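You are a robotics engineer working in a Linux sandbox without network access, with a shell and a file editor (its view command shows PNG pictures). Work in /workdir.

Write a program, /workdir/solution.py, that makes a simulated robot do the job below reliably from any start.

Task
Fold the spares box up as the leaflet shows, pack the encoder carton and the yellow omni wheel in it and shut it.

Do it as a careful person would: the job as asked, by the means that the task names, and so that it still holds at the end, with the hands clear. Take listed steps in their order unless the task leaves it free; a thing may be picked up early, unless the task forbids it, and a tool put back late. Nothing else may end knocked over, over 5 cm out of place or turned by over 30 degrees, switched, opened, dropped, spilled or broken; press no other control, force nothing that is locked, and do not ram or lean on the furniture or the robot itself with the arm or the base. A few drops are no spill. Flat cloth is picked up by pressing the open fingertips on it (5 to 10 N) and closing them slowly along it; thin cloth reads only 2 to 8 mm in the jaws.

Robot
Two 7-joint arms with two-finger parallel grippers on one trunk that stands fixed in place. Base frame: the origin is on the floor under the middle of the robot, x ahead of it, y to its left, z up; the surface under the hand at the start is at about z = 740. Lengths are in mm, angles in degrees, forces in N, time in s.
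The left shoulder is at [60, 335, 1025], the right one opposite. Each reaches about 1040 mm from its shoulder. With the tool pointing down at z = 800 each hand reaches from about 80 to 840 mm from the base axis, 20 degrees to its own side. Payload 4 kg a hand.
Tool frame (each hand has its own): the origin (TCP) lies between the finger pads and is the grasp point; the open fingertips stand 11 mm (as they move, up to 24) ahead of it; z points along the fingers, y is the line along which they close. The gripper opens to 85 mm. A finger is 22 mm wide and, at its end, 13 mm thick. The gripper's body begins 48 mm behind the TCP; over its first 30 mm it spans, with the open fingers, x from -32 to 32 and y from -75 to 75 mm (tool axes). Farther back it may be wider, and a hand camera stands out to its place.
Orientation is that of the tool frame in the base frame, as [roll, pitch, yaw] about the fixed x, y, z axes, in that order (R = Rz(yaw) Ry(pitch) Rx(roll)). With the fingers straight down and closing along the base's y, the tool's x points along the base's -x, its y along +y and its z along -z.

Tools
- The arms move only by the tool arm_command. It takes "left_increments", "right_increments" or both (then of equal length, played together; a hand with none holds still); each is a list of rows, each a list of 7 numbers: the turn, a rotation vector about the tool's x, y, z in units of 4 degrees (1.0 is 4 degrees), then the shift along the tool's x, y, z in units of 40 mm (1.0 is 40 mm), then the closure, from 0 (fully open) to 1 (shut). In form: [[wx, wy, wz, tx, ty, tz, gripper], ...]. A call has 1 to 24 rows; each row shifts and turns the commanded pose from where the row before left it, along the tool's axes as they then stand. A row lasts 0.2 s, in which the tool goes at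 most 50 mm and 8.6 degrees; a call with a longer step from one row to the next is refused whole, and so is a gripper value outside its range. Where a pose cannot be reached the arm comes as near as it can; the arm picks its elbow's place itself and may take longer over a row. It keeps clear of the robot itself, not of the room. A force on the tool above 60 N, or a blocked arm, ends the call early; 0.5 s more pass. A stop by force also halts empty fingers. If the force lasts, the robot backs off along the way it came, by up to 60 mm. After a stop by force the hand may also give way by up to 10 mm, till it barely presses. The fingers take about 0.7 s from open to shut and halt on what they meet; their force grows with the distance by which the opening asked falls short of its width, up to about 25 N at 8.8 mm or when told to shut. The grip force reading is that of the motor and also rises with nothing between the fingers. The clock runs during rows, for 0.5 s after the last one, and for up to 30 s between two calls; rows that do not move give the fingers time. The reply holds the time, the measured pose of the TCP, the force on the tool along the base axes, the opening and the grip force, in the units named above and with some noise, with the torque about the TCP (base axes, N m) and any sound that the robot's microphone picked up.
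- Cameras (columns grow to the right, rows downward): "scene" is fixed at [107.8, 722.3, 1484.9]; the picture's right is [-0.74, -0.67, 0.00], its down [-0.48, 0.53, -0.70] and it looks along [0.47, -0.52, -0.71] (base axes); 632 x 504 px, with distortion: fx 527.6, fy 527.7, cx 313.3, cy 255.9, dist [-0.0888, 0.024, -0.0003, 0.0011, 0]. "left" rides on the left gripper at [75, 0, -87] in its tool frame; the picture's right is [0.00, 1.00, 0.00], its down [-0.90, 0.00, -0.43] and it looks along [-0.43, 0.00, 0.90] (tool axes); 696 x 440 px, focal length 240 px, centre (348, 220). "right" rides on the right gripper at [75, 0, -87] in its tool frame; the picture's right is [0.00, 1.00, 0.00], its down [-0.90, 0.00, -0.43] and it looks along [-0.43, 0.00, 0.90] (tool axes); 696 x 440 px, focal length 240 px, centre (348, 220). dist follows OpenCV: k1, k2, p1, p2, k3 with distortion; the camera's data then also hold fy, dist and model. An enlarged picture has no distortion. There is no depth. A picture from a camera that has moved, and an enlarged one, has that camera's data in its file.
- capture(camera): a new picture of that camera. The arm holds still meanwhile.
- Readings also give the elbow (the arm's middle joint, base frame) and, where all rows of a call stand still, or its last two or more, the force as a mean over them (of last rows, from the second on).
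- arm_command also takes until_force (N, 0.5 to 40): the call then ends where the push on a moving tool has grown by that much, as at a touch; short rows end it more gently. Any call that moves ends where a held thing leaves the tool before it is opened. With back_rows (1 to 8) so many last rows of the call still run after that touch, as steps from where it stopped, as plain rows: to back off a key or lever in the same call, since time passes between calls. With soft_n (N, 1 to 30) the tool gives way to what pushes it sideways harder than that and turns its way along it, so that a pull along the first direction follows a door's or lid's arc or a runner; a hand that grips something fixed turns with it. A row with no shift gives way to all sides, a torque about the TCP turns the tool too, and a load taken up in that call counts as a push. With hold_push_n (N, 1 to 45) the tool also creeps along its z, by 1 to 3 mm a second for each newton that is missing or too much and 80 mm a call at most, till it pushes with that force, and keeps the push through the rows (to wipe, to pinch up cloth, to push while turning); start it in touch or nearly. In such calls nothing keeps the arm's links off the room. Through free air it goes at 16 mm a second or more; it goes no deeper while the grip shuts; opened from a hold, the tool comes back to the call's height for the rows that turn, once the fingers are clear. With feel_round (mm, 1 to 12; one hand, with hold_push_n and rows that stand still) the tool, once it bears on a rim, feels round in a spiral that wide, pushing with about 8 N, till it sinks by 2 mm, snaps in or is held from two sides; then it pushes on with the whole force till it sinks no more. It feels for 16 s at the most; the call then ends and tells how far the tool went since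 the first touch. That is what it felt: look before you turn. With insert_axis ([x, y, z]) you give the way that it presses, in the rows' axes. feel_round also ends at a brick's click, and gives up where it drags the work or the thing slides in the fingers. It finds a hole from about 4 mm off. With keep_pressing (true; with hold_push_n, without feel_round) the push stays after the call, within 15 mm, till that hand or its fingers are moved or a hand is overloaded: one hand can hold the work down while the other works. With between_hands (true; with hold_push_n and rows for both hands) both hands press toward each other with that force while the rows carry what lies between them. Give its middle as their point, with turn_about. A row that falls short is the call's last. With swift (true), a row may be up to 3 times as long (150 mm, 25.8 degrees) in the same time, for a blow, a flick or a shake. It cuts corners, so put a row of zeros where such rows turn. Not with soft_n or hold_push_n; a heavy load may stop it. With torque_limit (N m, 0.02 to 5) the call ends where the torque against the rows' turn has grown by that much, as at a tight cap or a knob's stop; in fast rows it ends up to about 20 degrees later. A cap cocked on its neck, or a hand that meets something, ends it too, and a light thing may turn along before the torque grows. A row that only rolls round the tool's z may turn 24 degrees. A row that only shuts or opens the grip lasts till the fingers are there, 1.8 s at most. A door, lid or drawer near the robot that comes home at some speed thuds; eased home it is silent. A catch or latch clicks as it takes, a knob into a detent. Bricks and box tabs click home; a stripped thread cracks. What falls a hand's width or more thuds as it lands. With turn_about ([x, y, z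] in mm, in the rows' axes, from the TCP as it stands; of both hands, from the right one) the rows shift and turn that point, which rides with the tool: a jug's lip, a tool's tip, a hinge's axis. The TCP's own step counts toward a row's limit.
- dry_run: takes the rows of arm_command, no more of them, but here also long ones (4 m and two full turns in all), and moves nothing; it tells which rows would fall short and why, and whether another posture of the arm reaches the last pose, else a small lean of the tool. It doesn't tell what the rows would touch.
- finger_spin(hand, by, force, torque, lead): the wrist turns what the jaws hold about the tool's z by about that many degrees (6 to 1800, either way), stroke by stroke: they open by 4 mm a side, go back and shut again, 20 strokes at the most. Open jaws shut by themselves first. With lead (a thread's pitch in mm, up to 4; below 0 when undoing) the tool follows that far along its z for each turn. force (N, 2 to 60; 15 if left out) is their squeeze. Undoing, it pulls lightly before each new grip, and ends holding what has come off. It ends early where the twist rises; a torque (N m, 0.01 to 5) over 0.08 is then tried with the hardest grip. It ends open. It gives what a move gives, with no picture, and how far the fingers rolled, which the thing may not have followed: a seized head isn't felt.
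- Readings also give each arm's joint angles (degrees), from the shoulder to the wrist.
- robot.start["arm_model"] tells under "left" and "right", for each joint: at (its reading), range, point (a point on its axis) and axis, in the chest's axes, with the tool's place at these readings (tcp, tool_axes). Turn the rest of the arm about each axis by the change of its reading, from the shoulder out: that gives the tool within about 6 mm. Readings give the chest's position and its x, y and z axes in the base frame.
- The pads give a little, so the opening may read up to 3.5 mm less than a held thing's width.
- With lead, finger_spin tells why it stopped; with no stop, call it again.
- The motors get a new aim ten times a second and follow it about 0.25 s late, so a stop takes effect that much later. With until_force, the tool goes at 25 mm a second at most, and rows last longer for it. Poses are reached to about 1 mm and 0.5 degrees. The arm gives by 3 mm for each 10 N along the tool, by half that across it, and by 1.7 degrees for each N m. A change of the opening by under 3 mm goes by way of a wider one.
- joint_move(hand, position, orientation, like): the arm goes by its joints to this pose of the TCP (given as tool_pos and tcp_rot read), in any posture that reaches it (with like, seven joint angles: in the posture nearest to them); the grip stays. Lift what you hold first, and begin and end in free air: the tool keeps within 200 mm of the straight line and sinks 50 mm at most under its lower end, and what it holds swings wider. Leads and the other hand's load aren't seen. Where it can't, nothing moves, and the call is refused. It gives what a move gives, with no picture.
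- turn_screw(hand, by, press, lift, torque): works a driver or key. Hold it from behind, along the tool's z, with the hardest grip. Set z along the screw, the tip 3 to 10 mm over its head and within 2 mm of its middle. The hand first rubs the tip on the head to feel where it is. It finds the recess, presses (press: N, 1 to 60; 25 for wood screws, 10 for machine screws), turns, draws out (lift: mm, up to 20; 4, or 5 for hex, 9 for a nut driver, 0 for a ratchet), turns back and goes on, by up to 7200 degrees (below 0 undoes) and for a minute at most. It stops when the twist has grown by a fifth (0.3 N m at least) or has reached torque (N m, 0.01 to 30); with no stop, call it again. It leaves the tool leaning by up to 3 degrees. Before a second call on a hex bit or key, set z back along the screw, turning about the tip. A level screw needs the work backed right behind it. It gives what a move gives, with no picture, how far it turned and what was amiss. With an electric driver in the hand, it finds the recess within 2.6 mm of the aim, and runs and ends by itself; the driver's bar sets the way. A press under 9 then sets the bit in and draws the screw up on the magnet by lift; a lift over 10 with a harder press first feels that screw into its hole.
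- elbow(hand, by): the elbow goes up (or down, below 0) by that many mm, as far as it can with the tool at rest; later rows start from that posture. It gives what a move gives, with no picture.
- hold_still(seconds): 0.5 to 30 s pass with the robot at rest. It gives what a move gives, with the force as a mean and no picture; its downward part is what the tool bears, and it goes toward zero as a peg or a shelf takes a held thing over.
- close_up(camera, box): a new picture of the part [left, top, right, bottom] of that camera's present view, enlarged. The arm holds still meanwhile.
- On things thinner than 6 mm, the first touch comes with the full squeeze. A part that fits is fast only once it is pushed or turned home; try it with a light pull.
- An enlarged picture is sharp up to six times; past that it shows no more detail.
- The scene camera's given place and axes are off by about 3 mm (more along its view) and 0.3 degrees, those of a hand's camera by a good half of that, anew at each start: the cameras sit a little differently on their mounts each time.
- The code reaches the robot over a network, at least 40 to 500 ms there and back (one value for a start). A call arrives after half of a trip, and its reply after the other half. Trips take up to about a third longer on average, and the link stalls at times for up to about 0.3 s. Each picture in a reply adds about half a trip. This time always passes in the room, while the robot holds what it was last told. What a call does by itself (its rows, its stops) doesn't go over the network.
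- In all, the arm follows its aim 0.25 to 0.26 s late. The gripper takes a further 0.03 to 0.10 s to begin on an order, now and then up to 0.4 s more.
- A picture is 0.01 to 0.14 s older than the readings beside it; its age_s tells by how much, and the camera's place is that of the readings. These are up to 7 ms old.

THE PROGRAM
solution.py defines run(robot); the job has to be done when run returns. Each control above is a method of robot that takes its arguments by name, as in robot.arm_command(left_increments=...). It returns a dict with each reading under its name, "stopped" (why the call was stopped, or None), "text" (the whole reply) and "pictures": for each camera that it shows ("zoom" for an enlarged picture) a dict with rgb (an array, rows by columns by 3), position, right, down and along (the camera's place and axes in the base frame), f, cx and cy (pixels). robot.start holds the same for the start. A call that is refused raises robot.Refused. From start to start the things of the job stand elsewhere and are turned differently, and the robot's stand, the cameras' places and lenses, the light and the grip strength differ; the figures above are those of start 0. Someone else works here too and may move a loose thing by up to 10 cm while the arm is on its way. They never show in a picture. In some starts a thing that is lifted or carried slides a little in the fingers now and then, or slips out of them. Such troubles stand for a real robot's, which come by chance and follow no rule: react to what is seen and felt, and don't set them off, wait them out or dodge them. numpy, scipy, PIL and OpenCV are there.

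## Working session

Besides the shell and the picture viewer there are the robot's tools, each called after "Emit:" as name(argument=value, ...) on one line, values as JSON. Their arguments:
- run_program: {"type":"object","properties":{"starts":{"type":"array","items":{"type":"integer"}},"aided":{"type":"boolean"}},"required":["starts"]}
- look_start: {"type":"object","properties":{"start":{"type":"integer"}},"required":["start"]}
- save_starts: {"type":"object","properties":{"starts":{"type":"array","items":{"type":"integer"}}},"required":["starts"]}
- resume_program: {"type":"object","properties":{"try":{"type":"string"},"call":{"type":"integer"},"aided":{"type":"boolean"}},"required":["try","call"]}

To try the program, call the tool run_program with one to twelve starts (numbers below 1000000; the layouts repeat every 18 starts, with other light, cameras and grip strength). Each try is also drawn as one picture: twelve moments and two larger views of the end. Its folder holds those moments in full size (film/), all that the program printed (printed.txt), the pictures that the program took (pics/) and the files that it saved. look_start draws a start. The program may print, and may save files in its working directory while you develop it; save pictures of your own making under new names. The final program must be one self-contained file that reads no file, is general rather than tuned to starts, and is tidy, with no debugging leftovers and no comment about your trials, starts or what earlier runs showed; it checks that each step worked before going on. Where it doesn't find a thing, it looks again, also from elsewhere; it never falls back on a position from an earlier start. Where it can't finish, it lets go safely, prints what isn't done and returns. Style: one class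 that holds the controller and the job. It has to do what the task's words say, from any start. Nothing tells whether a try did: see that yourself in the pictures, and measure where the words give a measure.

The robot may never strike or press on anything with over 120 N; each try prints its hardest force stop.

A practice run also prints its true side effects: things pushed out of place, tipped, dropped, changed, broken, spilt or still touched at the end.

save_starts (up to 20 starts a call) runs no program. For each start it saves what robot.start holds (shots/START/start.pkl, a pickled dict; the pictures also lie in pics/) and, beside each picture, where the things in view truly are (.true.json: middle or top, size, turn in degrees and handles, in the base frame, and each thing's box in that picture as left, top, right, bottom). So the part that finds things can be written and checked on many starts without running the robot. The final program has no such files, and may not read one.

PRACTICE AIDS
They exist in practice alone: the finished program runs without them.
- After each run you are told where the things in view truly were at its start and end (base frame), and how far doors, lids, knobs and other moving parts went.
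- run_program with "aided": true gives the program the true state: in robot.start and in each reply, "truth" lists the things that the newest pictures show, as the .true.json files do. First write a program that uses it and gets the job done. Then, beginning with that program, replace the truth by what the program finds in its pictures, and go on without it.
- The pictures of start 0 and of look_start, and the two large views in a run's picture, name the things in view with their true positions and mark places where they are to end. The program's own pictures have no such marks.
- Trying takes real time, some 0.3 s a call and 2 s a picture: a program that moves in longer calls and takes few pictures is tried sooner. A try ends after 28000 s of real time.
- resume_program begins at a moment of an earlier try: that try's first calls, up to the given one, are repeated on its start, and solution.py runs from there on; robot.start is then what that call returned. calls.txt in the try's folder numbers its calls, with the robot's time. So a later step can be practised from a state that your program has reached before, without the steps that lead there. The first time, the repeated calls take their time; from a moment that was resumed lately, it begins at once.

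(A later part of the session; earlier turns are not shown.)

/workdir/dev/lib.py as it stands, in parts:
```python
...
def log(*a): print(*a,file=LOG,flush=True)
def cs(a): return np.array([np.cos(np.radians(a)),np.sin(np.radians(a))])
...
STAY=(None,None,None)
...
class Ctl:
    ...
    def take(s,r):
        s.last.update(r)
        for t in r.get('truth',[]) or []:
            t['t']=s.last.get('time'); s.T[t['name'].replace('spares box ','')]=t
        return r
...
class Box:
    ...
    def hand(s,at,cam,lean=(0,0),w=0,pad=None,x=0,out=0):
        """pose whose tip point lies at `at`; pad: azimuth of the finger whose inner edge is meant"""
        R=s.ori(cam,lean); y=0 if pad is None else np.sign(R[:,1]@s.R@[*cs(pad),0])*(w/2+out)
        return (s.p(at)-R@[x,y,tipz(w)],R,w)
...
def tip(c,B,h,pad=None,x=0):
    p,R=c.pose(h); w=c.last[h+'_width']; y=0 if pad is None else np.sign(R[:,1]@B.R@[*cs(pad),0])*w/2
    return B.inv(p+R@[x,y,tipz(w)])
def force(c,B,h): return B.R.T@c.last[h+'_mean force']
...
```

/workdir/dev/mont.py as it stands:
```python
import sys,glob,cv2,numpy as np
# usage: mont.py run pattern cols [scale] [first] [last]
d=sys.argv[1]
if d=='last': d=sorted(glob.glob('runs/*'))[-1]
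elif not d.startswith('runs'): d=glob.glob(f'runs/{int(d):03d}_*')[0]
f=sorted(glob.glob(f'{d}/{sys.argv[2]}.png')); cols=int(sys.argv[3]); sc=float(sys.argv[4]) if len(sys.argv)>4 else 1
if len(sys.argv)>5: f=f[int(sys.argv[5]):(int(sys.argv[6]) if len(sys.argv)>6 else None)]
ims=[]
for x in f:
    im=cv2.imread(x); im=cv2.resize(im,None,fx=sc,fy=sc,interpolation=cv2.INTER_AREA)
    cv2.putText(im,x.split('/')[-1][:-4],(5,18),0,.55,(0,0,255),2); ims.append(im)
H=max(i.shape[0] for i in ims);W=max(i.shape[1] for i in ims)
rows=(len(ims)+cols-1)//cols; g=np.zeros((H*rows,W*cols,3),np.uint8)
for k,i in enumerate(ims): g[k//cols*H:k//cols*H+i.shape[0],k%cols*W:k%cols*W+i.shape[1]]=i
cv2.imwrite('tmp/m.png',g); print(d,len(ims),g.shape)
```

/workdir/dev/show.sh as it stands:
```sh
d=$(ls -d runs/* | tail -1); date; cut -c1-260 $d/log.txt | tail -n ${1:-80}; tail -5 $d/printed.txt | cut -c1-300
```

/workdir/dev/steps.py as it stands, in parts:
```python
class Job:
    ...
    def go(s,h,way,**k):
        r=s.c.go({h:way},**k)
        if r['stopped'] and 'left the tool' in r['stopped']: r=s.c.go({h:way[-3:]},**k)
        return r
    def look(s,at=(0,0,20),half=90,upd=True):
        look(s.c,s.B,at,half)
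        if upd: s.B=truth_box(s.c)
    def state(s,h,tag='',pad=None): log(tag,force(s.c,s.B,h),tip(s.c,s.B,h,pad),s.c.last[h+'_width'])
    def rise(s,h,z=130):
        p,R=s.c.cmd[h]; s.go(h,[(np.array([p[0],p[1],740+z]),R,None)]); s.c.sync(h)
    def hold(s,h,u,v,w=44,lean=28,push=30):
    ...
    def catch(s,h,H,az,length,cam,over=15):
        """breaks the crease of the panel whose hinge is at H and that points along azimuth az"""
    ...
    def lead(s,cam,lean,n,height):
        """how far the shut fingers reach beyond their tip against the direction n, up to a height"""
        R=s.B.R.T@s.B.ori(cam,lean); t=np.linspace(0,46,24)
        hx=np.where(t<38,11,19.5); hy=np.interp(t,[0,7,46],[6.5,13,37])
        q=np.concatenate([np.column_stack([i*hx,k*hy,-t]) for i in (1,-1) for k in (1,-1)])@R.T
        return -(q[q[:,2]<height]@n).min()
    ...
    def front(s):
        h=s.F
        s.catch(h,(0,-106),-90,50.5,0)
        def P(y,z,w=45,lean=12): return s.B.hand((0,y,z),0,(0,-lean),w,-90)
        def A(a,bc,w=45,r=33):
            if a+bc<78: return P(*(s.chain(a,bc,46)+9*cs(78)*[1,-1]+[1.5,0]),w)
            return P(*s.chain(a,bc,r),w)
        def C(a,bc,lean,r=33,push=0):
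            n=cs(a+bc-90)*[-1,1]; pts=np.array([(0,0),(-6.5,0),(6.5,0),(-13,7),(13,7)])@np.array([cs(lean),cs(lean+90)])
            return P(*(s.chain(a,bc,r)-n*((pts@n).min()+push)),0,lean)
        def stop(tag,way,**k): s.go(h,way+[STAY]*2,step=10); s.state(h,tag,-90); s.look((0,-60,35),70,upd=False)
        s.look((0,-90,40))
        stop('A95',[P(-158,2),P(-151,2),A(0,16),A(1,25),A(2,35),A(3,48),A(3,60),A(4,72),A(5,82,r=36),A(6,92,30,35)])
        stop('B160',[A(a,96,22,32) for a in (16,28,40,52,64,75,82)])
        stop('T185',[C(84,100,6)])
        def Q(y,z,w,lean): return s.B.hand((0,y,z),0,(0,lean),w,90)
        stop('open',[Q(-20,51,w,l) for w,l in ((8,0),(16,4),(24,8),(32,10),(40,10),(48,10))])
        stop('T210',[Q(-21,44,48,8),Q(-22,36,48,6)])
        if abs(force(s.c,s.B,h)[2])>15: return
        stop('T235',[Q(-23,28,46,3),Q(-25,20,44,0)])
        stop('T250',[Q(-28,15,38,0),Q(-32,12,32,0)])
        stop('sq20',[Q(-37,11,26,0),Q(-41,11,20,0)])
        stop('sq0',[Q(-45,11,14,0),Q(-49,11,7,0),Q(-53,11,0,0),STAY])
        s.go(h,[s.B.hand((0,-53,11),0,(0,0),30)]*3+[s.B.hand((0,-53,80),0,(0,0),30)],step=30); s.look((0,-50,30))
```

View /workdir/tmp/m.png

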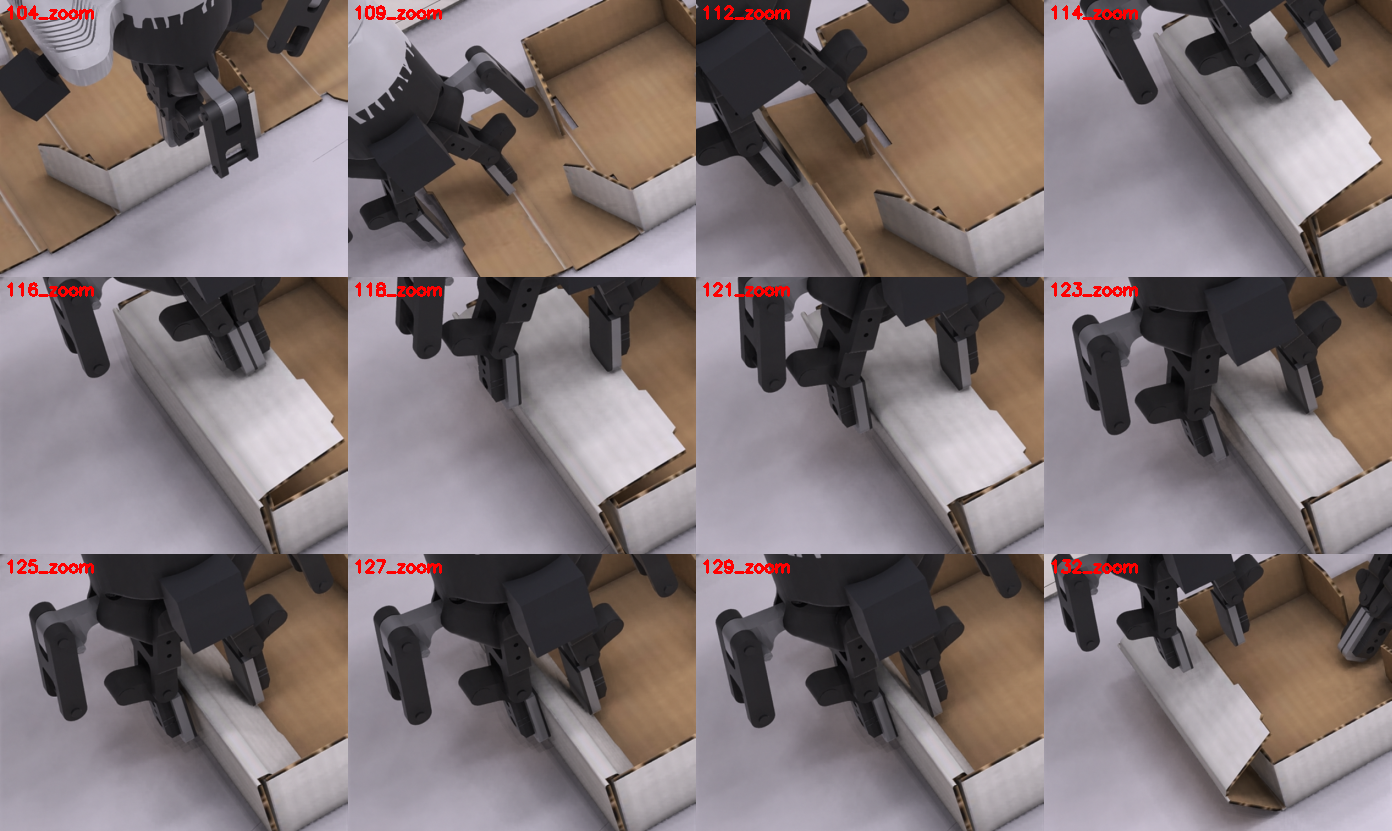

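```bash
cd /workdir; tail -9 runs/029_start15/calls.txt | cut -c1-160
cat > dev/e8.py <<'E'
def run(robot):
    j=Job(robot); c=j.c; h=j.F; s=j
    j.look((0,-60,35),70)
    def Q(y,z,w,lean=0): return s.B.hand((0,y,z),0,(0,lean),w,90)
    def stop(tag,way,**k):
        r=s.go(h,way+[STAY]*2,step=10); s.state(h,tag,90); log('   grip',r[h+'_grasp_force']); s.look((0,-60,35),70,upd=False)
        return 'click' in r['text']
    stop('pre',[Q(-32,9,40)])
    for y,z in [(-38,9),(-43,11),(-48,13),(-53,15),(-58,17),(-63,18),(-68,19)]:
        if stop(f'{y}',[Q(y,z,40)]): break
    s.go(h,[Q(-38,12,40),Q(-38,80,40)],step=30); s.look((0,-50,30))
E
cat dev/lib.py dev/steps.py dev/e8.py > solution.py
```

```text
95 194.8 s close_up
96 196.5 s arm_command
97 196.8 s close_up
98 198.4 s arm_command
99 198.7 s close_up
100 200.8 s arm_command
101 201.1 s close_up
102 203.4 s arm_command
103 203.6 s close_up
```

Emit:
resume_program(try="029_start15", call=97, aided=true)

```text
start 15: the program ran to its end; ended at 212 s after 20 calls; force stops 0; side effects: pk box is still touched; picture: runs/030_start15/film.png
truly, at the start (base frame, mm): spares box middle [464.0, -99.0, 741.0], turned 180.0 degrees; encoder carton middle [416.0, 211.0, 749.0], turned 123.0 degrees; spares box inside top [464.0, -101.0, 743.0], turned 180.0 degrees; yellow omni wheel middle [292.0, -497.0, 748.0], turned 161.0 degrees; spares box left front ear middle [569.0, -17.0, 741.0], turned to -0.0 degrees (shut 90.0, open 0.0); spares box inner wall middle [464.0, 34.0, 741.0], turned to 0.0 degrees (shut 90.0, open 0.0); spares box wall top middle [464.0, 8.0, 741.0], turned to -0.0 degrees (shut 90.0, open 0.0); spares box front wall middle [464.0, -19.0, 741.0], turned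 to -0.0 degrees (shut 90.0, open 0.0); spares box left side middle [569.0, -99.0, 741.0], turned to -0.0 degrees (shut 90.0, open 0.0); leaflet middle [787.0, -97.0, 873.0], turned -88.0 degrees; spares box right front ear middle [359.0, -17.0, 741.0], turned to -0.0 degrees (shut 90.0, open 0.0); spares box left back ear middle [569.0, -179.0, 741.0], turned to 0.0 degrees (shut 90.0, open 0.0); spares box right side middle [359.0, -99.0, 741.0], turned to -0.0 degrees (shut 90.0, open 0.0); spares box back wall middle [464.0, -179.0, 741.0], turned to -0.0 degrees (shut 90.0, open 0.0); orange ball middle [456.0, -405.0, 765.0], turned 106.0 degrees; spares box right back ear middle [359.0, -179.0, 741.0], turned to 0.0 degrees (shut 90.0, open 0.0)
truly, at the end (base frame, mm): spares box middle [493.0, 1.0, 741.0], turned 176.0 degrees; encoder carton middle [416.0, 211.0, 749.0], turned 123.0 degrees; spares box inside top [493.0, -1.0, 743.0], turned 176.0 degrees; yellow omni wheel middle [292.0, -497.0, 748.0], turned 161.0 degrees; spares box back wall middle [488.0, -79.0, 742.0], turned to 0.4 degrees (shut 90.0, open 0.0); spares box inner wall middle [497.0, 66.0, 797.0], turned to 40.1 degrees (shut 90.0, open 0.0); spares box right back ear middle [435.0, -50.0, 765.0], turned to 86.6 degrees (shut 90.0, open 0.0); spares box left back ear middle [546.0, -58.0, 766.0], turned to 85.1 degrees (shut 90.0, open 0.0); spares box wall top middle [498.0, 87.0, 781.0], turned to 56.0 degrees (shut 90.0, open 0.0); spares box front wall middle [498.0, 73.0, 760.0], turned to 50.1 degrees (shut 90.0, open 0.0); spares box left front ear middle [550.0, 53.0, 766.0], turned to 85.3 degrees (shut 90.0, open 0.0); spares box right front ear middle [444.0, 59.0,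 765.0], turned to 87.0 degrees (shut 90.0, open 0.0); spares box lid middle [484.0, -154.0, 742.0], turned to -0.4 degrees (shut 90.0, open 0.0); spares box right side middle [412.0, 6.0, 765.0], turned to 89.7 degrees (shut 90.0, open 0.0); spares box left side middle [575.0, -4.0, 765.0], turned to 87.7 degrees (shut 90.0, open 0.0); spares box left lid wing middle [577.0, -162.0, 742.0], turned to 0.0 degrees (shut 90.0, open 0.0)
truly, parts that move: spares box left front ear turns from 90 (shut) to 0 (open) degrees: -0 at the start, -14.1 to 150.5 on the way, 85.3 at the end; spares box inner wall turns from 90 (shut) to 0 (open) degrees: 0 at the start, 0 to 72.8 on the way, 40.1 at the end; spares box wall top turns from 90 (shut) to 0 (open) degrees: -0 at the start, -0 to 97.5 on the way, 56 at the end; spares box front wall turns from 90 (shut) to 0 (open) degrees: -0 at the start, -0.2 to 90.3 on the way, 50.1 at the end; spares box left side turns from 90 (shut) to 0 (open) degrees: -0 at the start, -0 to 92 on the way, 87.7 at the end; spares box right front ear turns from 90 (shut) to 0 (open) degrees: -0 at the start, -36.4 to 151.9 on the way, 87 at the end; spares box left back ear turns from 90 (shut) to 0 (open) degrees: 0 at the start, -14.2 to 154.7 on the way, 85.1 at the end; spares box right side turns from 90 (shut) to 0 (open) degrees: -0 at the start, -0 to 92.1 on the way, 89.7 at the end
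```

```bash
cd /workdir; sh dev/show.sh 70
```

```text
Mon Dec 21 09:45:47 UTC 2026
    >> 195.2 FW=88 IW=50 LBE=85 LFE=90 LS=90 RBE=87 RFE=90 RS=90 WT=97 [493.0, -8.0, 741.0] 177.0 0
pre [-0.4  2.4  1.8] [ -0.4 -32.2   8.8] 40.8
   grip 1.2
    >> 197.3 FW=89 IW=59 LBE=85 LFE=90 LS=90 RBE=87 RFE=90 RS=90 WT=98 [493.0, -8.0, 741.0] 177.0 0
-38 [-0.1  6.7 -0.9] [ -0.2 -34.4   8.7] 41.8
   grip 3.1
    >> 199.0 FW=89 IW=62 LBE=85 LFE=90 LS=90 RBE=87 RFE=90 RS=90 WT=97 [493.0, -8.0, 741.0] 177.0 0
-43 [-0.1  8.9 -0.6] [ -0.3 -37.7  11.7] 41.9
   grip 4.5
    >> 200.7 FW=89 IW=63 LBE=85 LFE=90 LS=90 RBE=87 RFE=90 RS=90 WT=96 [493.0, -6.0, 741.0] 177.0 0
-48 [-0.1 11.9  0.4] [ -0.1 -40.4  14.1] 42.5
   grip 6.5
    >> 202.3 FW=89 IW=66 LBE=85 LFE=90 LS=90 RBE=87 RFE=90 RS=90 WT=94 [493.0, -5.0, 741.0] 177.0 0
-53 [-0.5 14.   0. ] [ -0.3 -42.7  16.4] 42.9
   grip 6.3
    >> 204.0 BW=1 FW=89 IW=66 LBE=85 LFE=90 LS=90 L=-1 RBE=87 RFE=90 RS=90 WT=94 [493.0, -3.0, 741.0] 177.0 0
-58 [-0.2 16.5  0.1] [ -0.1 -45.7  18.9] 43.7
   grip 7.8
    >> 206.2 BW=1 FW=89 IW=67 LBE=85 LFE=90 LS=90 L=-1 RBE=87 RFE=90 RS=90 WT=93 [493.0, -2.0, 741.0] 177.0 0
-63 [-0.1 19.   1.1] [ -0.3 -48.3  21. ] 43.9
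   grip 9.6
    >> 207.9 FW=89 IW=68 LBE=85 LFE=90 LS=90 L=-1 RBE=87 RFE=90 RS=90 WT=92 [493.0, 0.0, 741.0] 177.0 0
-68 [-1.1 20.   3.4] [ -0.4 -51.7  23.6] 44.4
   grip 10.2
    >> 209.5 FW=89 IW=73 LBE=85 LFE=90 LS=90 RBE=87 RFE=90 RS=90 WT=89 [493.0, 2.0, 741.0] 176.0 0
    >> 211.6 FW=50 IW=40 LBE=85 LFE=85 LS=88 RBE=87 RFE=87 RS=90 WT=56 [493.0, 1.0, 741.0] 176.0 0
```

```bash
cd /workdir; cat > dev/e8.py <<'E'
def run(robot):
    j=Job(robot); c=j.c; h=j.F; s=j
    j.look((0,-60,35),70)
    def Q(y,z,w,lean=0): return s.B.hand((0,y,z),0,(0,lean),w,90)
    def stop(tag,way,**k):
        r=s.go(h,way+[STAY]*2,step=10); s.state(h,tag,90); log('   grip',r[h+'_grasp_force']); s.look((0,-60,35),70,upd=False)
        return 'click' in r['text']
    stop('pre',[Q(-30,5,34)])
    stop('sq20',[Q(-36,4,27),Q(-41,4,20)])
    for y,z,w in [(-45,5,14),(-50,5,0),(-55,6,0),(-60,7,0),(-65,8,0),(-70,9,0),(-75,10,0)]:
        if stop(f'{y}',[Q(y,z,w)]): break
    s.go(h,[Q(-50,8,0),Q(-38,8,30),Q(-38,8,30),Q(-38,80,30)],step=30); s.look((0,-50,30))
E
cat dev/lib.py dev/steps.py dev/e8.py > solution.py
```

```text
(no output)
```

Emit:
resume_program(try="029_start15", call=97, aided=true)

```text
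start 15: the program ran to its end; ended at 214 s after 22 calls; force stops 0; side effects: pk box is still touched; picture: runs/031_start15/film.png
truly, at the start (base frame, mm): spares box middle [464.0, -99.0, 741.0], turned 180.0 degrees; encoder carton middle [416.0, 211.0, 749.0], turned 123.0 degrees; spares box inside top [464.0, -101.0, 743.0], turned 180.0 degrees; yellow omni wheel middle [292.0, -497.0, 748.0], turned 161.0 degrees; spares box left front ear middle [569.0, -17.0, 741.0], turned to -0.0 degrees (shut 90.0, open 0.0); spares box inner wall middle [464.0, 34.0, 741.0], turned to 0.0 degrees (shut 90.0, open 0.0); spares box wall top middle [464.0, 8.0, 741.0], turned to -0.0 degrees (shut 90.0, open 0.0); spares box front wall middle [464.0, -19.0, 741.0], turned to -0.0 degrees (shut 90.0, open 0.0); spares box left side middle [569.0, -99.0, 741.0], turned to -0.0 degrees (shut 90.0, open 0.0); leaflet middle [787.0, -97.0, 873.0], turned -88.0 degrees; spares box right front ear middle [359.0, -17.0, 741.0], turned to -0.0 degrees (shut 90.0, open 0.0); spares box left back ear middle [569.0, -179.0, 741.0], turned to 0.0 degrees (shut 90.0, open 0.0); spares box right side middle [359.0, -99.0, 741.0], turned to -0.0 degrees (shut 90.0, open 0.0); spares box back wall middle [464.0, -179.0, 741.0], turned to -0.0 degrees (shut 90.0, open 0.0); orange ball middle [456.0, -405.0, 765.0], turned 106.0 degrees; spares box right back ear middle [359.0, -179.0, 741.0], turned to 0.0 degrees (shut 90.0, open 0.0)
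truly, at the end (base frame, mm): spares box middle [493.0, 0.0, 741.0], turned 176.0 degrees; encoder carton middle [416.0, 211.0, 749.0], turned 123.0 degrees; spares box inside top [493.0, -2.0, 743.0], turned 176.0 degrees; yellow omni wheel middle [292.0, -497.0, 748.0], turned 161.0 degrees; spares box back wall middle [488.0, -80.0, 742.0], turned to 0.5 degrees (shut 90.0, open 0.0); spares box wall top middle [496.0, 53.0, 789.0], turned to 75.5 degrees (shut 90.0, open 0.0); spares box left back ear middle [544.0, -59.0, 765.0], turned to 85.2 degrees (shut 90.0, open 0.0); spares box right back ear middle [434.0, -51.0, 765.0], turned to 86.7 degrees (shut 90.0, open 0.0); spares box inner wall middle [496.0, 49.0, 767.0], turned to 103.4 degrees (shut 90.0, open 0.0); spares box front wall middle [496.0, 57.0, 765.0], turned to 89.6 degrees (shut 90.0, open 0.0); spares box left front ear middle [548.0, 50.0, 765.0], turned to 89.6 degrees (shut 90.0, open 0.0); spares box right front ear middle [444.0, 56.0, 765.0], turned to 89.6 degrees (shut 90.0, open 0.0); spares box lid middle [483.0, -155.0, 742.0], turned to -0.2 degrees (shut 90.0, open 0.0); spares box left side middle [574.0, -5.0, 765.0], turned to 89.8 degrees (shut 90.0, open 0.0); spares box right side middle [411.0, 5.0, 765.0], turned to 89.9 degrees (shut 90.0, open 0.0); spares box left lid wing middle [576.0, -164.0, 742.0], turned to 0.0 degrees (shut 90.0, open 0.0)
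truly, parts that move: spares box left front ear turns from 90 (shut) to 0 (open) degrees: -0 at the start, -0 to 89.8 on the way, 89.6 at the end; spares box inner wall turns from 90 (shut) to 0 (open) degrees: 0 at the start, 0 to 108.5 on the way, 103.4 at the end; spares box wall top turns from 90 (shut) to 0 (open) degrees: -0 at the start, -0 to 97.5 on the way, 75.5 at the end; spares box front wall turns from 90 (shut) to 0 (open) degrees: -0 at the start, -0 to 90.3 on the way, 89.6 at the end; spares box left side turns from 90 (shut) to 0 (open) degrees: -0 at the start, -0 to 90 on the way, 89.8 at the end; spares box right front ear turns from 90 (shut) to 0 (open) degrees: -0 at the start, -0 to 89.8 on the way, 89.6 at the end; spares box left back ear turns from 90 (shut) to 0 (open) degrees: 0 at the start, 0 to 85.3 on the way, 85.2 at the end; spares box right side turns from 90 (shut) to 0 (open) degrees: -0 at the start, -0 to 90 on the way, 89.9 at the end
```

```bash
cd /workdir; sh dev/show.sh 70
```

```text
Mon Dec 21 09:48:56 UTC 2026
    >> 195.2 FW=88 IW=50 LBE=85 LFE=90 LS=90 RBE=87 RFE=90 RS=90 WT=97 [493.0, -8.0, 741.0] 177.0 0
pre [1.1 2.5 1.3] [  0.1 -30.5   4.4] 34.4
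   grip 1.2
    >> 197.3 FW=89 IW=59 LBE=85 LFE=90 LS=90 RBE=87 RFE=90 RS=90 WT=98 [493.0, -8.0, 741.0] 177.0 0
sq20 [ 0.7  7.7 -0.3] [  0.1 -36.8   3.9] 23.0
   grip 9.2
    >> 199.2 FW=89 IW=76 LBE=85 LFE=90 LS=90 RBE=87 RFE=90 RS=90 WT=87 [493.0, -7.0, 741.0] 177.0 0
-45 [ 0.1  4.5 -0. ] [  0.1 -43.1   4.5] 16.9
   grip 8.1
    >> 201.4 FW=89 IW=96 LBE=85 LFE=90 LS=90 RBE=87 RFE=90 RS=90 WT=75 [493.0, -6.0, 741.0] 177.0 0
-50 [-2.  -3.6  3.8] [  0.5 -50.6   4.7] 9.2
   grip 15.0
    >> 203.1 FW=90 IW=108 LBE=85 LFE=90 LS=90 RBE=87 RFE=90 RS=90 WT=72 [493.0, -6.0, 741.0] 177.0 0
-55 [-0.1  2.6  0. ] [  0.5 -50.6   4.8] 9.2
   grip 15.1
    >> 204.8 FW=90 IW=108 LBE=85 LFE=90 LS=90 RBE=87 RFE=90 RS=90 WT=72 [493.0, -6.0, 741.0] 177.0 0
-60 [ 0.7  8.8 -3.8] [  0.  -51.    4.8] 9.2
   grip 14.8
    >> 206.4 FW=90 IW=108 LBE=85 LFE=90 LS=90 RBE=87 RFE=90 RS=90 WT=72 [493.0, -6.0, 742.0] 177.0 0
-65 [ 1.3 12.7 -5.4] [ -0.9 -53.1   5.9] 9.7
   grip 15.4
    >> 208.1 BW=1 FW=90 IW=108 LBE=85 LFE=90 LS=90 RBE=87 RFE=90 RS=90 WT=72 [492.0, -3.0, 742.0] 177.0 1
-70 [ 0.7 15.9 -6.9] [ -1.3 -55.9   6.2] 9.7
   grip 16.5
    >> 209.9 BW=1 FW=90 IW=108 LBE=85 LFE=90 LS=90 RBE=87 RFE=90 RS=90 WT=72 [492.0, -1.0, 742.0] 177.0 1
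-75 [ 0.9 18.6 -7.9] [ -1.6 -58.8   6.7] 9.7
   grip 15.5
    >> 211.6 BW=1 FW=90 IW=108 LBE=85 LFE=90 LS=90 RBE=87 RFE=90 RS=90 WT=72 [492.0, 2.0, 743.0] 177.0 1
    >> 213.8 FW=90 IW=104 LBE=85 LFE=90 LS=90 RBE=87 RFE=90 RS=90 WT=75 [493.0, 0.0, 741.0] 176.0 0
```

```bash
cd /workdir; tail -2 runs/031_start15/calls.txt; python3 - <<'E'
s=open('dev/steps.py').read()
a=s.index("        stop('T250'")
s=s[:a]+'''        stop('T250',[Q(-28,12,38,0),Q(-30,5,34,0)])
        stop('sq',[Q(-36,4,27,0),Q(-41,4,20,0),Q(-45,5,14,0),Q(-49,5,7,0),Q(-52,5,0,0)])
        s.go(h,[s.B.hand((0,-53,6),0,(0,0),30)]*3+[s.B.hand((0,-53,70),0,(0,0),30)],step=30); s.look((0,-50,30))
    def home(s):
        h=s.F; P=lambda z:s.B.hand((0,-51,z),0,(0,0),0)
        s.go(h,[P(70)]*3+[P(56)])
        for z in (50,47,44,41,38):
            r=s.go(h,[P(z),STAY,STAY]); s.state(h,f'home{z}'); s.look((0,-50,40),60,upd=False)
            if 'click' in r['text']: break
        s.go(h,[P(80)]); s.look((0,-50,40),60)
    def panel(s,h,H,az,length,cam,top,wait):
        P=s.catch(h,H,az,length,cam); r=length-9
        def A(a,w=45):
            return P(1.5*cs(a)[1]-2.5*(a>90)+r*cs(a)[0],1.5+r*cs(a)[1],w,12)
        s.go(h,[P(length,2,45,12),P(length-6,2,45,12)]+[A(a) for a in (6,14,24,36)])
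        s.go(h,[A(a,30) for a in (50,65,80,95)]+[A(a,30) for a in np.linspace(108,top,5)]+[STAY]*wait,step=12); s.state(h,'top',az)
        s.look((*H,20),upd=False)
        s.go(h,[A(a,30) for a in (155,140,122,105,85,65)]+[P(20,70,30,12)],step=15)
        s.look((*H,20))
'''
open('dev/steps.py','w').write(s)
E
cat > dev/e8.py <<'E'
def run(robot):
    j=Job(robot); c=j.c; s=j
    j.look((0,-60,35),70)
    j.home()
    j.rise(j.L,130); j.go(j.L,[j.B.hand((0,230,130),90,(0,0),85)])
    j.go(j.F,[j.B.hand((0,0,130),-90,(0,-28),44)])
    j.hold(j.F,-15,111)
    j.panel(j.L,(77,172),0,39,90,170,5)
    j.rise(j.F,60); j.rise(j.L,110)
    j.hold(j.F,15,111)
    j.panel(j.L,(-77,172),180,39,90,180,5)
    j.rise(j.F,60); j.rise(j.L,110)
    j.go(j.L,[j.B.hand((0,260,110),0,(0,0),85)])
    j.hold(j.F,0,115,lean=35)
    j.panel(j.L,(0,206.5),90,38.5,0,180,15)
E
cat dev/lib.py dev/steps.py dev/e8.py > solution.py
```

```text
118 213.8 s arm_command
119 214.1 s close_up
```

Emit:
resume_program(try="031_start15", call=119, aided=true)

```text
start 15: the program ran to its end; ended at 307 s after 53 calls; force stops 0; side effects: pk box lid is still touched; picture: runs/032_start15/film.png
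truly, at the start (base frame, mm): spares box middle [464.0, -99.0, 741.0], turned 180.0 degrees; encoder carton middle [416.0, 211.0, 749.0], turned 123.0 degrees; spares box inside top [464.0, -101.0, 743.0], turned 180.0 degrees; yellow omni wheel middle [292.0, -497.0, 748.0], turned 161.0 degrees; spares box left front ear middle [569.0, -17.0, 741.0], turned to -0.0 degrees (shut 90.0, open 0.0); spares box inner wall middle [464.0, 34.0, 741.0], turned to 0.0 degrees (shut 90.0, open 0.0); spares box wall top middle [464.0, 8.0, 741.0], turned to -0.0 degrees (shut 90.0, open 0.0); spares box front wall middle [464.0, -19.0, 741.0], turned to -0.0 degrees (shut 90.0, open 0.0); spares box left side middle [569.0, -99.0, 741.0], turned to -0.0 degrees (shut 90.0, open 0.0); leaflet middle [787.0, -97.0, 873.0], turned -88.0 degrees; spares box right front ear middle [359.0, -17.0, 741.0], turned to -0.0 degrees (shut 90.0, open 0.0); spares box left back ear middle [569.0, -179.0, 741.0], turned to 0.0 degrees (shut 90.0, open 0.0); spares box right side middle [359.0, -99.0, 741.0], turned to -0.0 degrees (shut 90.0, open 0.0); spares box back wall middle [464.0, -179.0, 741.0], turned to -0.0 degrees (shut 90.0, open 0.0); orange ball middle [456.0, -405.0, 765.0], turned 106.0 degrees; spares box right back ear middle [359.0, -179.0, 741.0], turned to 0.0 degrees (shut 90.0, open 0.0)
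truly, at the end (base frame, mm): spares box middle [495.0, -5.0, 742.0], turned 177.0 degrees; encoder carton middle [416.0, 211.0, 749.0], turned 123.0 degrees; spares box inside top [495.0, -7.0, 743.0], turned 177.0 degrees; yellow omni wheel middle [292.0, -497.0, 748.0], turned 161.0 degrees; spares box back wall middle [491.0, -85.0, 741.0], turned to -0.2 degrees (shut 90.0, open 0.0); spares box lid middle [487.0, -160.0, 741.0], turned to 0.2 degrees (shut 90.0, open 0.0); spares box lid flap middle [484.0, -208.0, 760.0], turned to 98.8 degrees (shut 90.0, open 0.0); spares box left back ear middle [547.0, -63.0, 765.0], turned to 85.1 degrees (shut 90.0, open 0.0); spares box right back ear middle [437.0, -57.0, 765.0], turned to 86.6 degrees (shut 90.0, open 0.0); spares box left lid wing middle [562.0, -167.0, 758.0], turned to 93.6 degrees (shut 90.0, open 0.0); spares box right lid wing middle [411.0, -158.0, 758.0], turned to 94.2 degrees (shut 90.0, open 0.0); spares box left side middle [577.0, -10.0, 765.0], turned to 89.7 degrees (shut 90.0, open 0.0); spares box right side middle [414.0, 0.0, 765.0], turned to 89.9 degrees (shut 90.0, open 0.0); spares box inner wall middle [498.0, 45.0, 766.0], turned to 98.2 degrees (shut 90.0, open 0.0); spares box wall top middle [498.0, 48.0, 789.0], turned to 80.8 degrees (shut 90.0, open 0.0); spares box front wall middle [498.0, 52.0, 765.0], turned to 89.5 degrees (shut 90.0, open 0.0)
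truly, parts that move: spares box left front ear turns from 90 (shut) to 0 (open) degrees: -0 at the start, -0 to 89.8 on the way, 89.6 at the end; spares box inner wall turns from 90 (shut) to 0 (open) degrees: 0 at the start, 0 to 108.5 on the way, 98.2 at the end; spares box wall top turns from 90 (shut) to 0 (open) degrees: -0 at the start, -0 to 97.5 on the way, 80.8 at the end; spares box front wall turns from 90 (shut) to 0 (open) degrees: -0 at the start, -0 to 90.3 on the way, 89.5 at the end; spares box left side turns from 90 (shut) to 0 (open) degrees: -0 at the start, -0 to 90 on the way, 89.7 at the end; spares box right front ear turns from 90 (shut) to 0 (open) degrees: -0 at the start, -0 to 89.6 on the way, 89.6 at the end; spares box left back ear turns from 90 (shut) to 0 (open) degrees: 0 at the start, 0 to 85.3 on the way, 85.1 at the end; spares box right side turns from 90 (shut) to 0 (open) degrees: -0 at the start, -0 to 90 on the way, 89.9 at the end
```

```bash
cd /workdir; sh dev/show.sh 70 | sed -e 's/LBE=8[0-9] //;s/LFE=90 //;s/LS=90 //;s/RBE=8[0-9] //;s/RFE=90 //;s/RS=90 //'; python3 dev/mont.py last 'pics/*zoom' 4 0.55 -8
```

```text
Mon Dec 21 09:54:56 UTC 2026
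    >> 213.9 FW=90 IW=103 WT=76 [492.0, 1.0, 741.0] 177.0 0
home50 [0.  0.  0.8] [  0.7 -50.3  50.1] 0.0
    >> 217.7 FW=90 IW=99 WT=80 [492.0, 0.0, 741.0] 177.0 0
   !! 219.3 ['heard: click, click']
home47 [-0.5 -0.7  6.4] [  0.6 -50.2  49.7] 0.0
    >> 219.3 FW=90 IW=98 WT=81 [492.0, 0.0, 741.0] 177.0 0
    >> 220.6 FW=90 IW=98 WT=81 [492.0, 0.0, 741.0] 177.0 0
hold [-4.7 -6.6 27.8] [-14.8 122.3   6.9] 46.6
  38 [9.5 2.7 3.8] [102.3 175.5  25. ] 85.7
  shift -5.84653859113094
top [1.8 1.1 2.7] [ 44.  172.7   7.4] 30.2
    >> 246.8 FW=90 IW=98 LFE=90? LLW=172 RFE=90? WT=81 [492.0, -6.0, 742.0] 176.0 0
    >> 249.7 FW=90 IW=98 LFE=90? LLW=94 RFE=90? WT=81 [492.0, -6.0, 742.0] 176.0 0
   !! 251.4 ['stopped in row 2 (left hand): the held thing left the tool; the commanded pose is now the measured one']
hold [-5.  -6.8 28.6] [ 17.6 121.    7.1] 46.4
  38 [-8.3  2.3  1.1] [-102.6  173.9   20.9] 85.7
  shift -8.242001919458488
top [-2.8  1.  10.9] [-46.  171.    6.5] 31.2
    >> 273.1 FW=90? IW=98 LLW=94 RFE=90? RLW=172 WT=81 [497.0, -7.0, 742.0] 177.0 0
    >> 276.0 FW=90? IW=98 LLW=94 RFE=90? RLW=94 WT=81 [497.0, -7.0, 742.0] 177.0 0
   !! 277.6 ['stopped in row 2 (left hand): the held thing left the tool; the commanded pose is now the measured one']
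hold [-4.5 -6.4 26.6] [  0.8 124.7   8. ] 45.8
  38 [ 1.  14.6  5.9] [  0.2 235.1  23.2] 85.7
  shift -3.227504198232751
top [-1.8  4.4 12.9] [ -0.4 177.3   6.4] 31.3
    >> 303.1 FW=90 IW=98 LFE=90? LLW=94 LF=172 RFE=90? RLW=94 WT=81 [495.0, -5.0, 742.0] 177.0 0
    >> 306.7 FW=90 IW=98 LFE=90? LLW=94 LF=99 RFE=90? RLW=94 WT=81 [495.0, -5.0, 742.0] 177.0 0
runs/032_start15 8 (554, 1392, 3)
```

View /workdir/tmp/m.png

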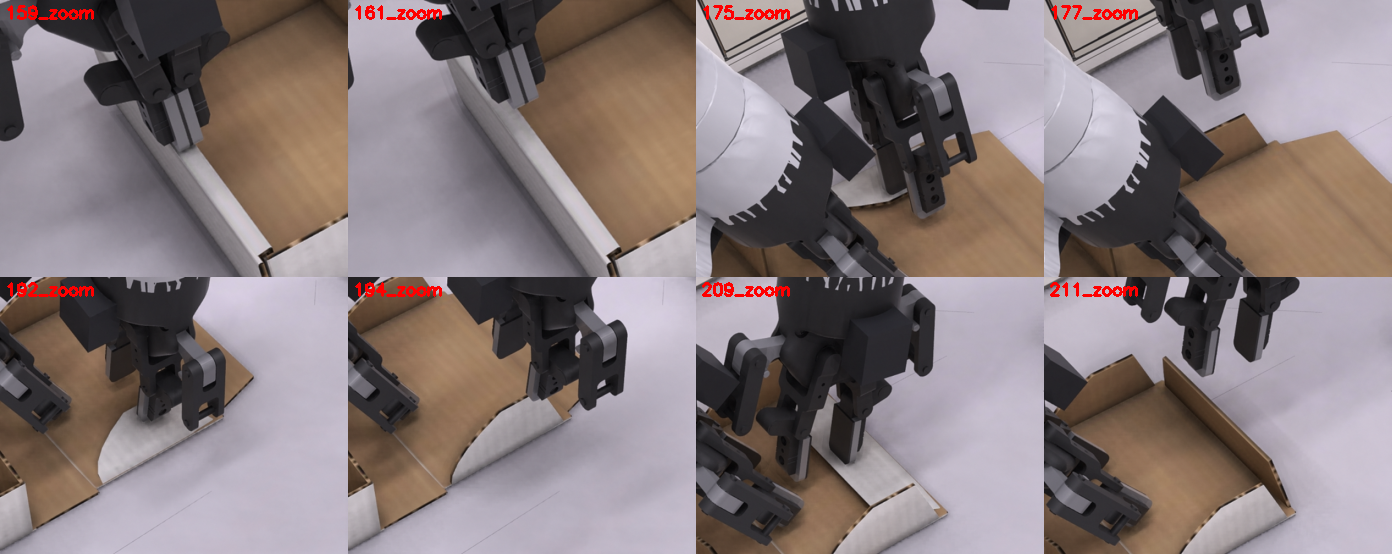

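```bash
cd /workdir; tail -1 runs/032_start15/calls.txt; cat >> dev/steps.py <<'E'
    def back(s):
        h=s.L; L=151.5
        def P(r,a,w=85): return s.B.hand((0,56.5+r*cs(a)[0],r*cs(a)[1]-2.5),0,(0,4.5),w,90)
        def top(p,dz): return (p[0]+[0,0,dz],p[1],p[2])
        s.go(h,[top(P(L+12,0),70),top(P(L+12,0),8)])
        s.go(h,[P(L+x,0) for x in (10,6,1,-4,-8,-8)]+[P(L-8,a) for a in (1,3,6,10,15,20,25,30,30,30)]); s.state(h,'bite',90)
        s.look((0,130,40),130,upd=False)
        s.go(h,[P(L-6,24),P(L-3,17),P(L+4,11),P(L+14,8),top(P(L+25,8),70)]); s.look((0,130,40),130)
        def A(r,a): return s.B.hand((0,56.5+r*cs(a)[0],1.5+r*cs(a)[1]),90,(0,25),0,x=-11)
        s.go(h,[top(A(L+15,4.5),80),A(L+15,4.5)])
        s.go(h,[A(L-4,4.5),A(L-9,8)]+[A(L-14,a) for a in (14,22,30,40)]+[STAY]*2,step=20); s.state(h,'b40'); s.look((0,130,40),130,upd=False)
        s.go(h,[A(L-14,a) for a in (50,60,70,80,87)]+[STAY]*2,step=20); s.state(h,'b87'); s.look((0,80,80),130,upd=False)
        s.go(h,[A(L-14,a) for a in (75,62,50,38)]+[A(L+20,38),top(A(L+20,38),80)],step=25); s.look((0,80,60),130)
    def shut(s):
        h=s.L
        G=lambda z,y=-48:s.B.hand((0,y,z),-90,(0,-20),0,x=-11)
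        s.go(s.F,[G(120),G(62)]); s.go(s.F,[G(54),G(48),G(44,-45),STAY,STAY]); s.state(s.F,'guide')
        def A(r,a): return s.B.hand((0,56.5+r*cs(a)[0],1.5+r*cs(a)[1]),90,(0,30),0,x=-11)
        def T(a,r=85,lean=30):
            n=cs(a)*[1,1]; d=cs(a+90); q=np.array([56.5,48.5])+d*r+n*(1.5+s.lead(90,(0,lean),[0,*n],100)*0+11*abs(cs(a-lean-0)[0]*0+cs(a+lean)[0]))
            return s.B.hand((0,*q),90,(0,lean),0)
        def stop(tag,way): 
            s.go(h,way+[STAY]*2,step=20); s.state(h,tag); log('     F',force(s.c,s.B,s.F),tip(s.c,s.B,s.F)); s.look((0,0,60),110,upd=False)
        p=A(175,35); s.go(h,[(p[0]+[0,0,70],p[1],0),p,A(135,35)])
        stop('up',[A(135,a) for a in (45,55,65,75,85,92)])
        stop('25',[T(a) for a in (12,25)])
        stop('45',[T(a) for a in (35,45)])
        stop('60',[T(a) for a in (53,60)])
        stop('68',[T(68)])
        stop('76',[T(76)])
        if np.linalg.norm(force(s.c,s.B,h))<12:
            stop('85',[T(85)])
            stop('91',[T(91)])
            stop('95',[T(95)]+[STAY]*20)
        s.go(h,[s.B.hand((0,-20,62),90,(0,30),0),s.B.hand((0,0,120),90,(0,30),0)],step=10); s.look((0,0,40),110,upd=False)
        s.go(s.F,[G(62),G(120,-90)],step=15); s.look((0,0,40),110)
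E
cat > dev/e8.py <<'E'
def run(robot):
    j=Job(robot); c=j.c; s=j
    j.look((0,130,35),130)
    j.rise(j.F,100)
    j.hold(j.F,0,22,lean=35,push=20)
    j.back()
    j.rise(j.F,100)
    j.shut()
    c.take(robot.hold_still(seconds=5)); j.look((0,0,40),110)
E
cat dev/lib.py dev/steps.py dev/e8.py > solution.py
```

```text
172 306.9 s close_up
```

Emit:
resume_program(try="032_start15", call=172, aided=true)

```text
start 15: the program ran to its end; ended at 378 s after 47 calls; force stops 0; side effects: pk box lid is still touched; picture: runs/033_start15/film.png
truly, at the start (base frame, mm): spares box middle [464.0, -99.0, 741.0], turned 180.0 degrees; encoder carton middle [416.0, 211.0, 749.0], turned 123.0 degrees; spares box inside top [464.0, -101.0, 743.0], turned 180.0 degrees; yellow omni wheel middle [292.0, -497.0, 748.0], turned 161.0 degrees; spares box left front ear middle [569.0, -17.0, 741.0], turned to -0.0 degrees (shut 90.0, open 0.0); spares box inner wall middle [464.0, 34.0, 741.0], turned to 0.0 degrees (shut 90.0, open 0.0); spares box wall top middle [464.0, 8.0, 741.0], turned to -0.0 degrees (shut 90.0, open 0.0); spares box front wall middle [464.0, -19.0, 741.0], turned to -0.0 degrees (shut 90.0, open 0.0); spares box left side middle [569.0, -99.0, 741.0], turned to -0.0 degrees (shut 90.0, open 0.0); leaflet middle [787.0, -97.0, 873.0], turned -88.0 degrees; spares box right front ear middle [359.0, -17.0, 741.0], turned to -0.0 degrees (shut 90.0, open 0.0); spares box left back ear middle [569.0, -179.0, 741.0], turned to 0.0 degrees (shut 90.0, open 0.0); spares box right side middle [359.0, -99.0, 741.0], turned to -0.0 degrees (shut 90.0, open 0.0); spares box back wall middle [464.0, -179.0, 741.0], turned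 to -0.0 degrees (shut 90.0, open 0.0); orange ball middle [456.0, -405.0, 765.0], turned 106.0 degrees; spares box right back ear middle [359.0, -179.0, 741.0], turned to 0.0 degrees (shut 90.0, open 0.0)
truly, at the end (base frame, mm): spares box middle [497.0, -6.0, 741.0], turned 177.0 degrees; encoder carton middle [416.0, 211.0, 749.0], turned 123.0 degrees; spares box inside top [497.0, -8.0, 743.0], turned 177.0 degrees; yellow omni wheel middle [292.0, -497.0, 748.0], turned 161.0 degrees; spares box lid flap middle [498.0, 8.0, 846.0], turned to 98.4 degrees (shut 90.0, open 0.0); spares box lid middle [495.0, -39.0, 824.0], turned to 59.0 degrees (shut 90.0, open 0.0); spares box right lid wing middle [421.0, -21.0, 814.0], turned to 94.0 degrees (shut 90.0, open 0.0); spares box left lid wing middle [572.0, -29.0, 814.0], turned to 93.4 degrees (shut 90.0, open 0.0); spares box wall top middle [500.0, 47.0, 789.0], turned to 81.2 degrees (shut 90.0, open 0.0); spares box front wall middle [500.0, 50.0, 765.0], turned to 89.5 degrees (shut 90.0, open 0.0); spares box inner wall middle [500.0, 43.0, 766.0], turned to 97.8 degrees (shut 90.0, open 0.0); spares box back wall middle [494.0, -69.0, 764.0], turned to 75.3 degrees (shut 90.0, open 0.0); spares box right back ear middle [439.0, -57.0, 765.0], turned to 88.6 degrees (shut 90.0, open 0.0); spares box left back ear middle [549.0, -63.0, 765.0], turned to 88.6 degrees (shut 90.0, open 0.0); spares box right front ear middle [448.0, 50.0, 765.0], turned to 89.6 degrees (shut 90.0, open 0.0); spares box right side middle [416.0, -2.0, 765.0], turned to 89.8 degrees (shut 90.0, open 0.0)
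truly, parts that move: spares box left front ear turns from 90 (shut) to 0 (open) degrees: -0 at the start, -0 to -0 on the way, -0 at the end; spares box inner wall turns from 90 (shut) to 0 (open) degrees: 0 at the start, 0 to 103.4 on the way, 97.8 at the end; spares box wall top turns from 90 (shut) to 0 (open) degrees: -0 at the start, -0 to 81.2 on the way, 81.2 at the end; spares box front wall turns from 90 (shut) to 0 (open) degrees: -0 at the start, -0 to 90.6 on the way, 89.5 at the end; spares box left side turns from 90 (shut) to 0 (open) degrees: -0 at the start, -0 to 89.8 on the way, 89.7 at the end; spares box right front ear turns from 90 (shut) to 0 (open) degrees: -0 at the start, -0 to 90.1 on the way, 89.6 at the end; spares box left back ear turns from 90 (shut) to 0 (open) degrees: 0 at the start, 0 to 88.9 on the way, 88.6 at the end; spares box right side turns from 90 (shut) to 0 (open) degrees: -0 at the start, -0 to 89.9 on the way, 89.8 at the end
```

```bash
cd /workdir; sh dev/show.sh 70 | sed -E 's/ (LFE|LS|RFE|RS|FW)=(89|90)\??//g;s/ (IW|WT)=[0-9]+\??//g'; python3 dev/mont.py last 'pics/*zoom' 5 0.5 -16
```

```text
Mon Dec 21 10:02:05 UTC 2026
    >> 306.9 LBE=85 LLW=94 LF=99 RBE=87 RLW=94 [496.0, -5.0, 742.0] 177.0 0
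hold [-3.1 -4.  17.9] [ 0.6 31.3  8.3] 45.6
bite [0.4 5.3 2. ] [  0.8 184.3  70. ] 85.3
    >> 319.8 BW=9 LBE=85 LLW=94 L=28 LF=101 RBE=87 RLW=94 [496.0, -4.0, 741.0] 177.0 0
    >> 322.3 LBE=85 LLW=94 L=9 LF=99 RBE=87 RLW=94 [496.0, -4.0, 741.0] 177.0 0
b40 [-0.6  0.8 -0.3] [  0.4 171.1  85. ] 0.1
    >> 328.9 BW=25 LBE=85 LLW=94 L=26 LF=99 RBE=87 RLW=94 [496.0, -4.0, 741.0] 177.0 0
b87 [-0.1  0.9  0.2] [  0.7  73.2 134.4] 0.1
    >> 332.3 BW=72 LBE=88 LLW=94 L=24 LF=99 RBE=88 RLW=94 [496.0, -5.0, 741.0] 177.0 0
    >> 336.4 BW=32 LBE=85 LLW=94 L=11 LF=99 RBE=87 RLW=94 [496.0, -5.0, 741.0] 177.0 0
   !! 338.0 ['stopped in row 3 (left hand): the held thing left the tool; the commanded pose is now the measured one']
guide [-3.  -2.9 14.3] [  1.3 -55.2  48.4] 0.2
up [-0.2  0.7 -0. ] [ -0.3  60.7 131.4] 0.1
     F [-2.4 -3.5 14.3] [  1.5 -55.1  48.4]
    >> 347.6 BW=80 LBE=89 LLW=94 L=20 LF=99 RBE=87? RLW=94 [497.0, -6.0, 741.0] 177.0 0
25 [-0.2  0.6 -0.2] [ -0.1  26.8 128.9] 0.1
     F [-2.5 -3.  14.2] [  1.6 -55.2  48.4]
    >> 349.7 BW=90 FW=91 LBE=89? LLW=94 L=24 LF=99 RBE=90 RLW=94 [497.0, -6.0, 742.0] 177.0 0
45 [0.2 1.1 0.5] [ -0.3  -1.4 112.1] 0.1
     F [-2.3 -3.  14.4] [  1.6 -55.   48.4]
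    >> 351.6 BW=90 LBE=89? LLW=94 L=44 LF=99 RBE=90 RLW=94 [497.0, -6.0, 742.0] 177.0 0
60 [0.8 0.4 0.5] [ -0.4 -17.2  93.2] 0.1
     F [-2.2 -2.8 14.3] [  1.6 -55.   48.4]
    >> 353.4 BW=90 LBE=89? LLW=94 L=59 LF=99 RBE=90 RLW=94 [497.0, -6.0, 741.0] 177.0 0
68 [0.1 0.9 0.7] [ -0.5 -22.4  84.3] 0.1
     F [-1.8 -2.8 14.6] [  1.7 -54.9  48.4]
    >> 355.2 BW=90 LBE=89? LLW=94 L=66 LF=104 RBE=90 RLW=94 [497.0, -6.0, 741.0] 177.0 0
76 [-0.5  1.   1.3] [ -0.3 -26.4  74.4] 0.1
     F [-2.1 -2.9 14. ] [  1.7 -54.9  48.4]
    >> 356.9 BW=90 LBE=89? LLW=94 L=74 LF=102 RBE=90 RLW=94 [497.0, -6.0, 741.0] 177.0 0
85 [-0.9  1.9  2.9] [  0.5 -28.5  63.8] 0.1
     F [-1.5 -3.3 14.4] [  1.8 -55.1  48.4]
    >> 358.7 BW=90 LBE=89? LLW=94 L=83 LF=106 RBE=90 RLW=94 [497.0, -6.0, 741.0] 177.0 0
91 [ 0.6 -0.   1.1] [  0.3 -30.1  55.1] 0.1
     F [-1.9 -2.9 13.6] [  1.8 -54.8  48.4]
    >> 360.4 BW=90 LBE=89? LLW=94 L=89 LF=99 RBE=90 RLW=94 [497.0, -6.0, 741.0] 177.0 0
95 [0.6 0.1 0.9] [  0.1 -30.   49.7] 0.1
     F [-1.5 -2.7 13.8] [  2.  -54.9  48.4]
    >> 366.0 BW=90 LBE=89? LLW=94 L=93 LF=98 RBE=90 RLW=94 [497.0, -6.0, 741.0] 177.0 0
    >> 368.8 BW=75 LBE=89? LLW=94 L=59 LF=98 RBE=89 RLW=94 [497.0, -6.0, 741.0] 177.0 0
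    >> 371.3 BW=75 LBE=89 LLW=94 L=59 LF=98 RBE=89 RLW=94 [497.0, -6.0, 741.0] 177.0 0
    >> 377.3 BW=75 LBE=89 LLW=93 L=59 LF=98 RBE=89 RLW=94 [497.0, -6.0, 741.0] 177.0 0
runs/033_start15 16 (1008, 1580, 3)
```

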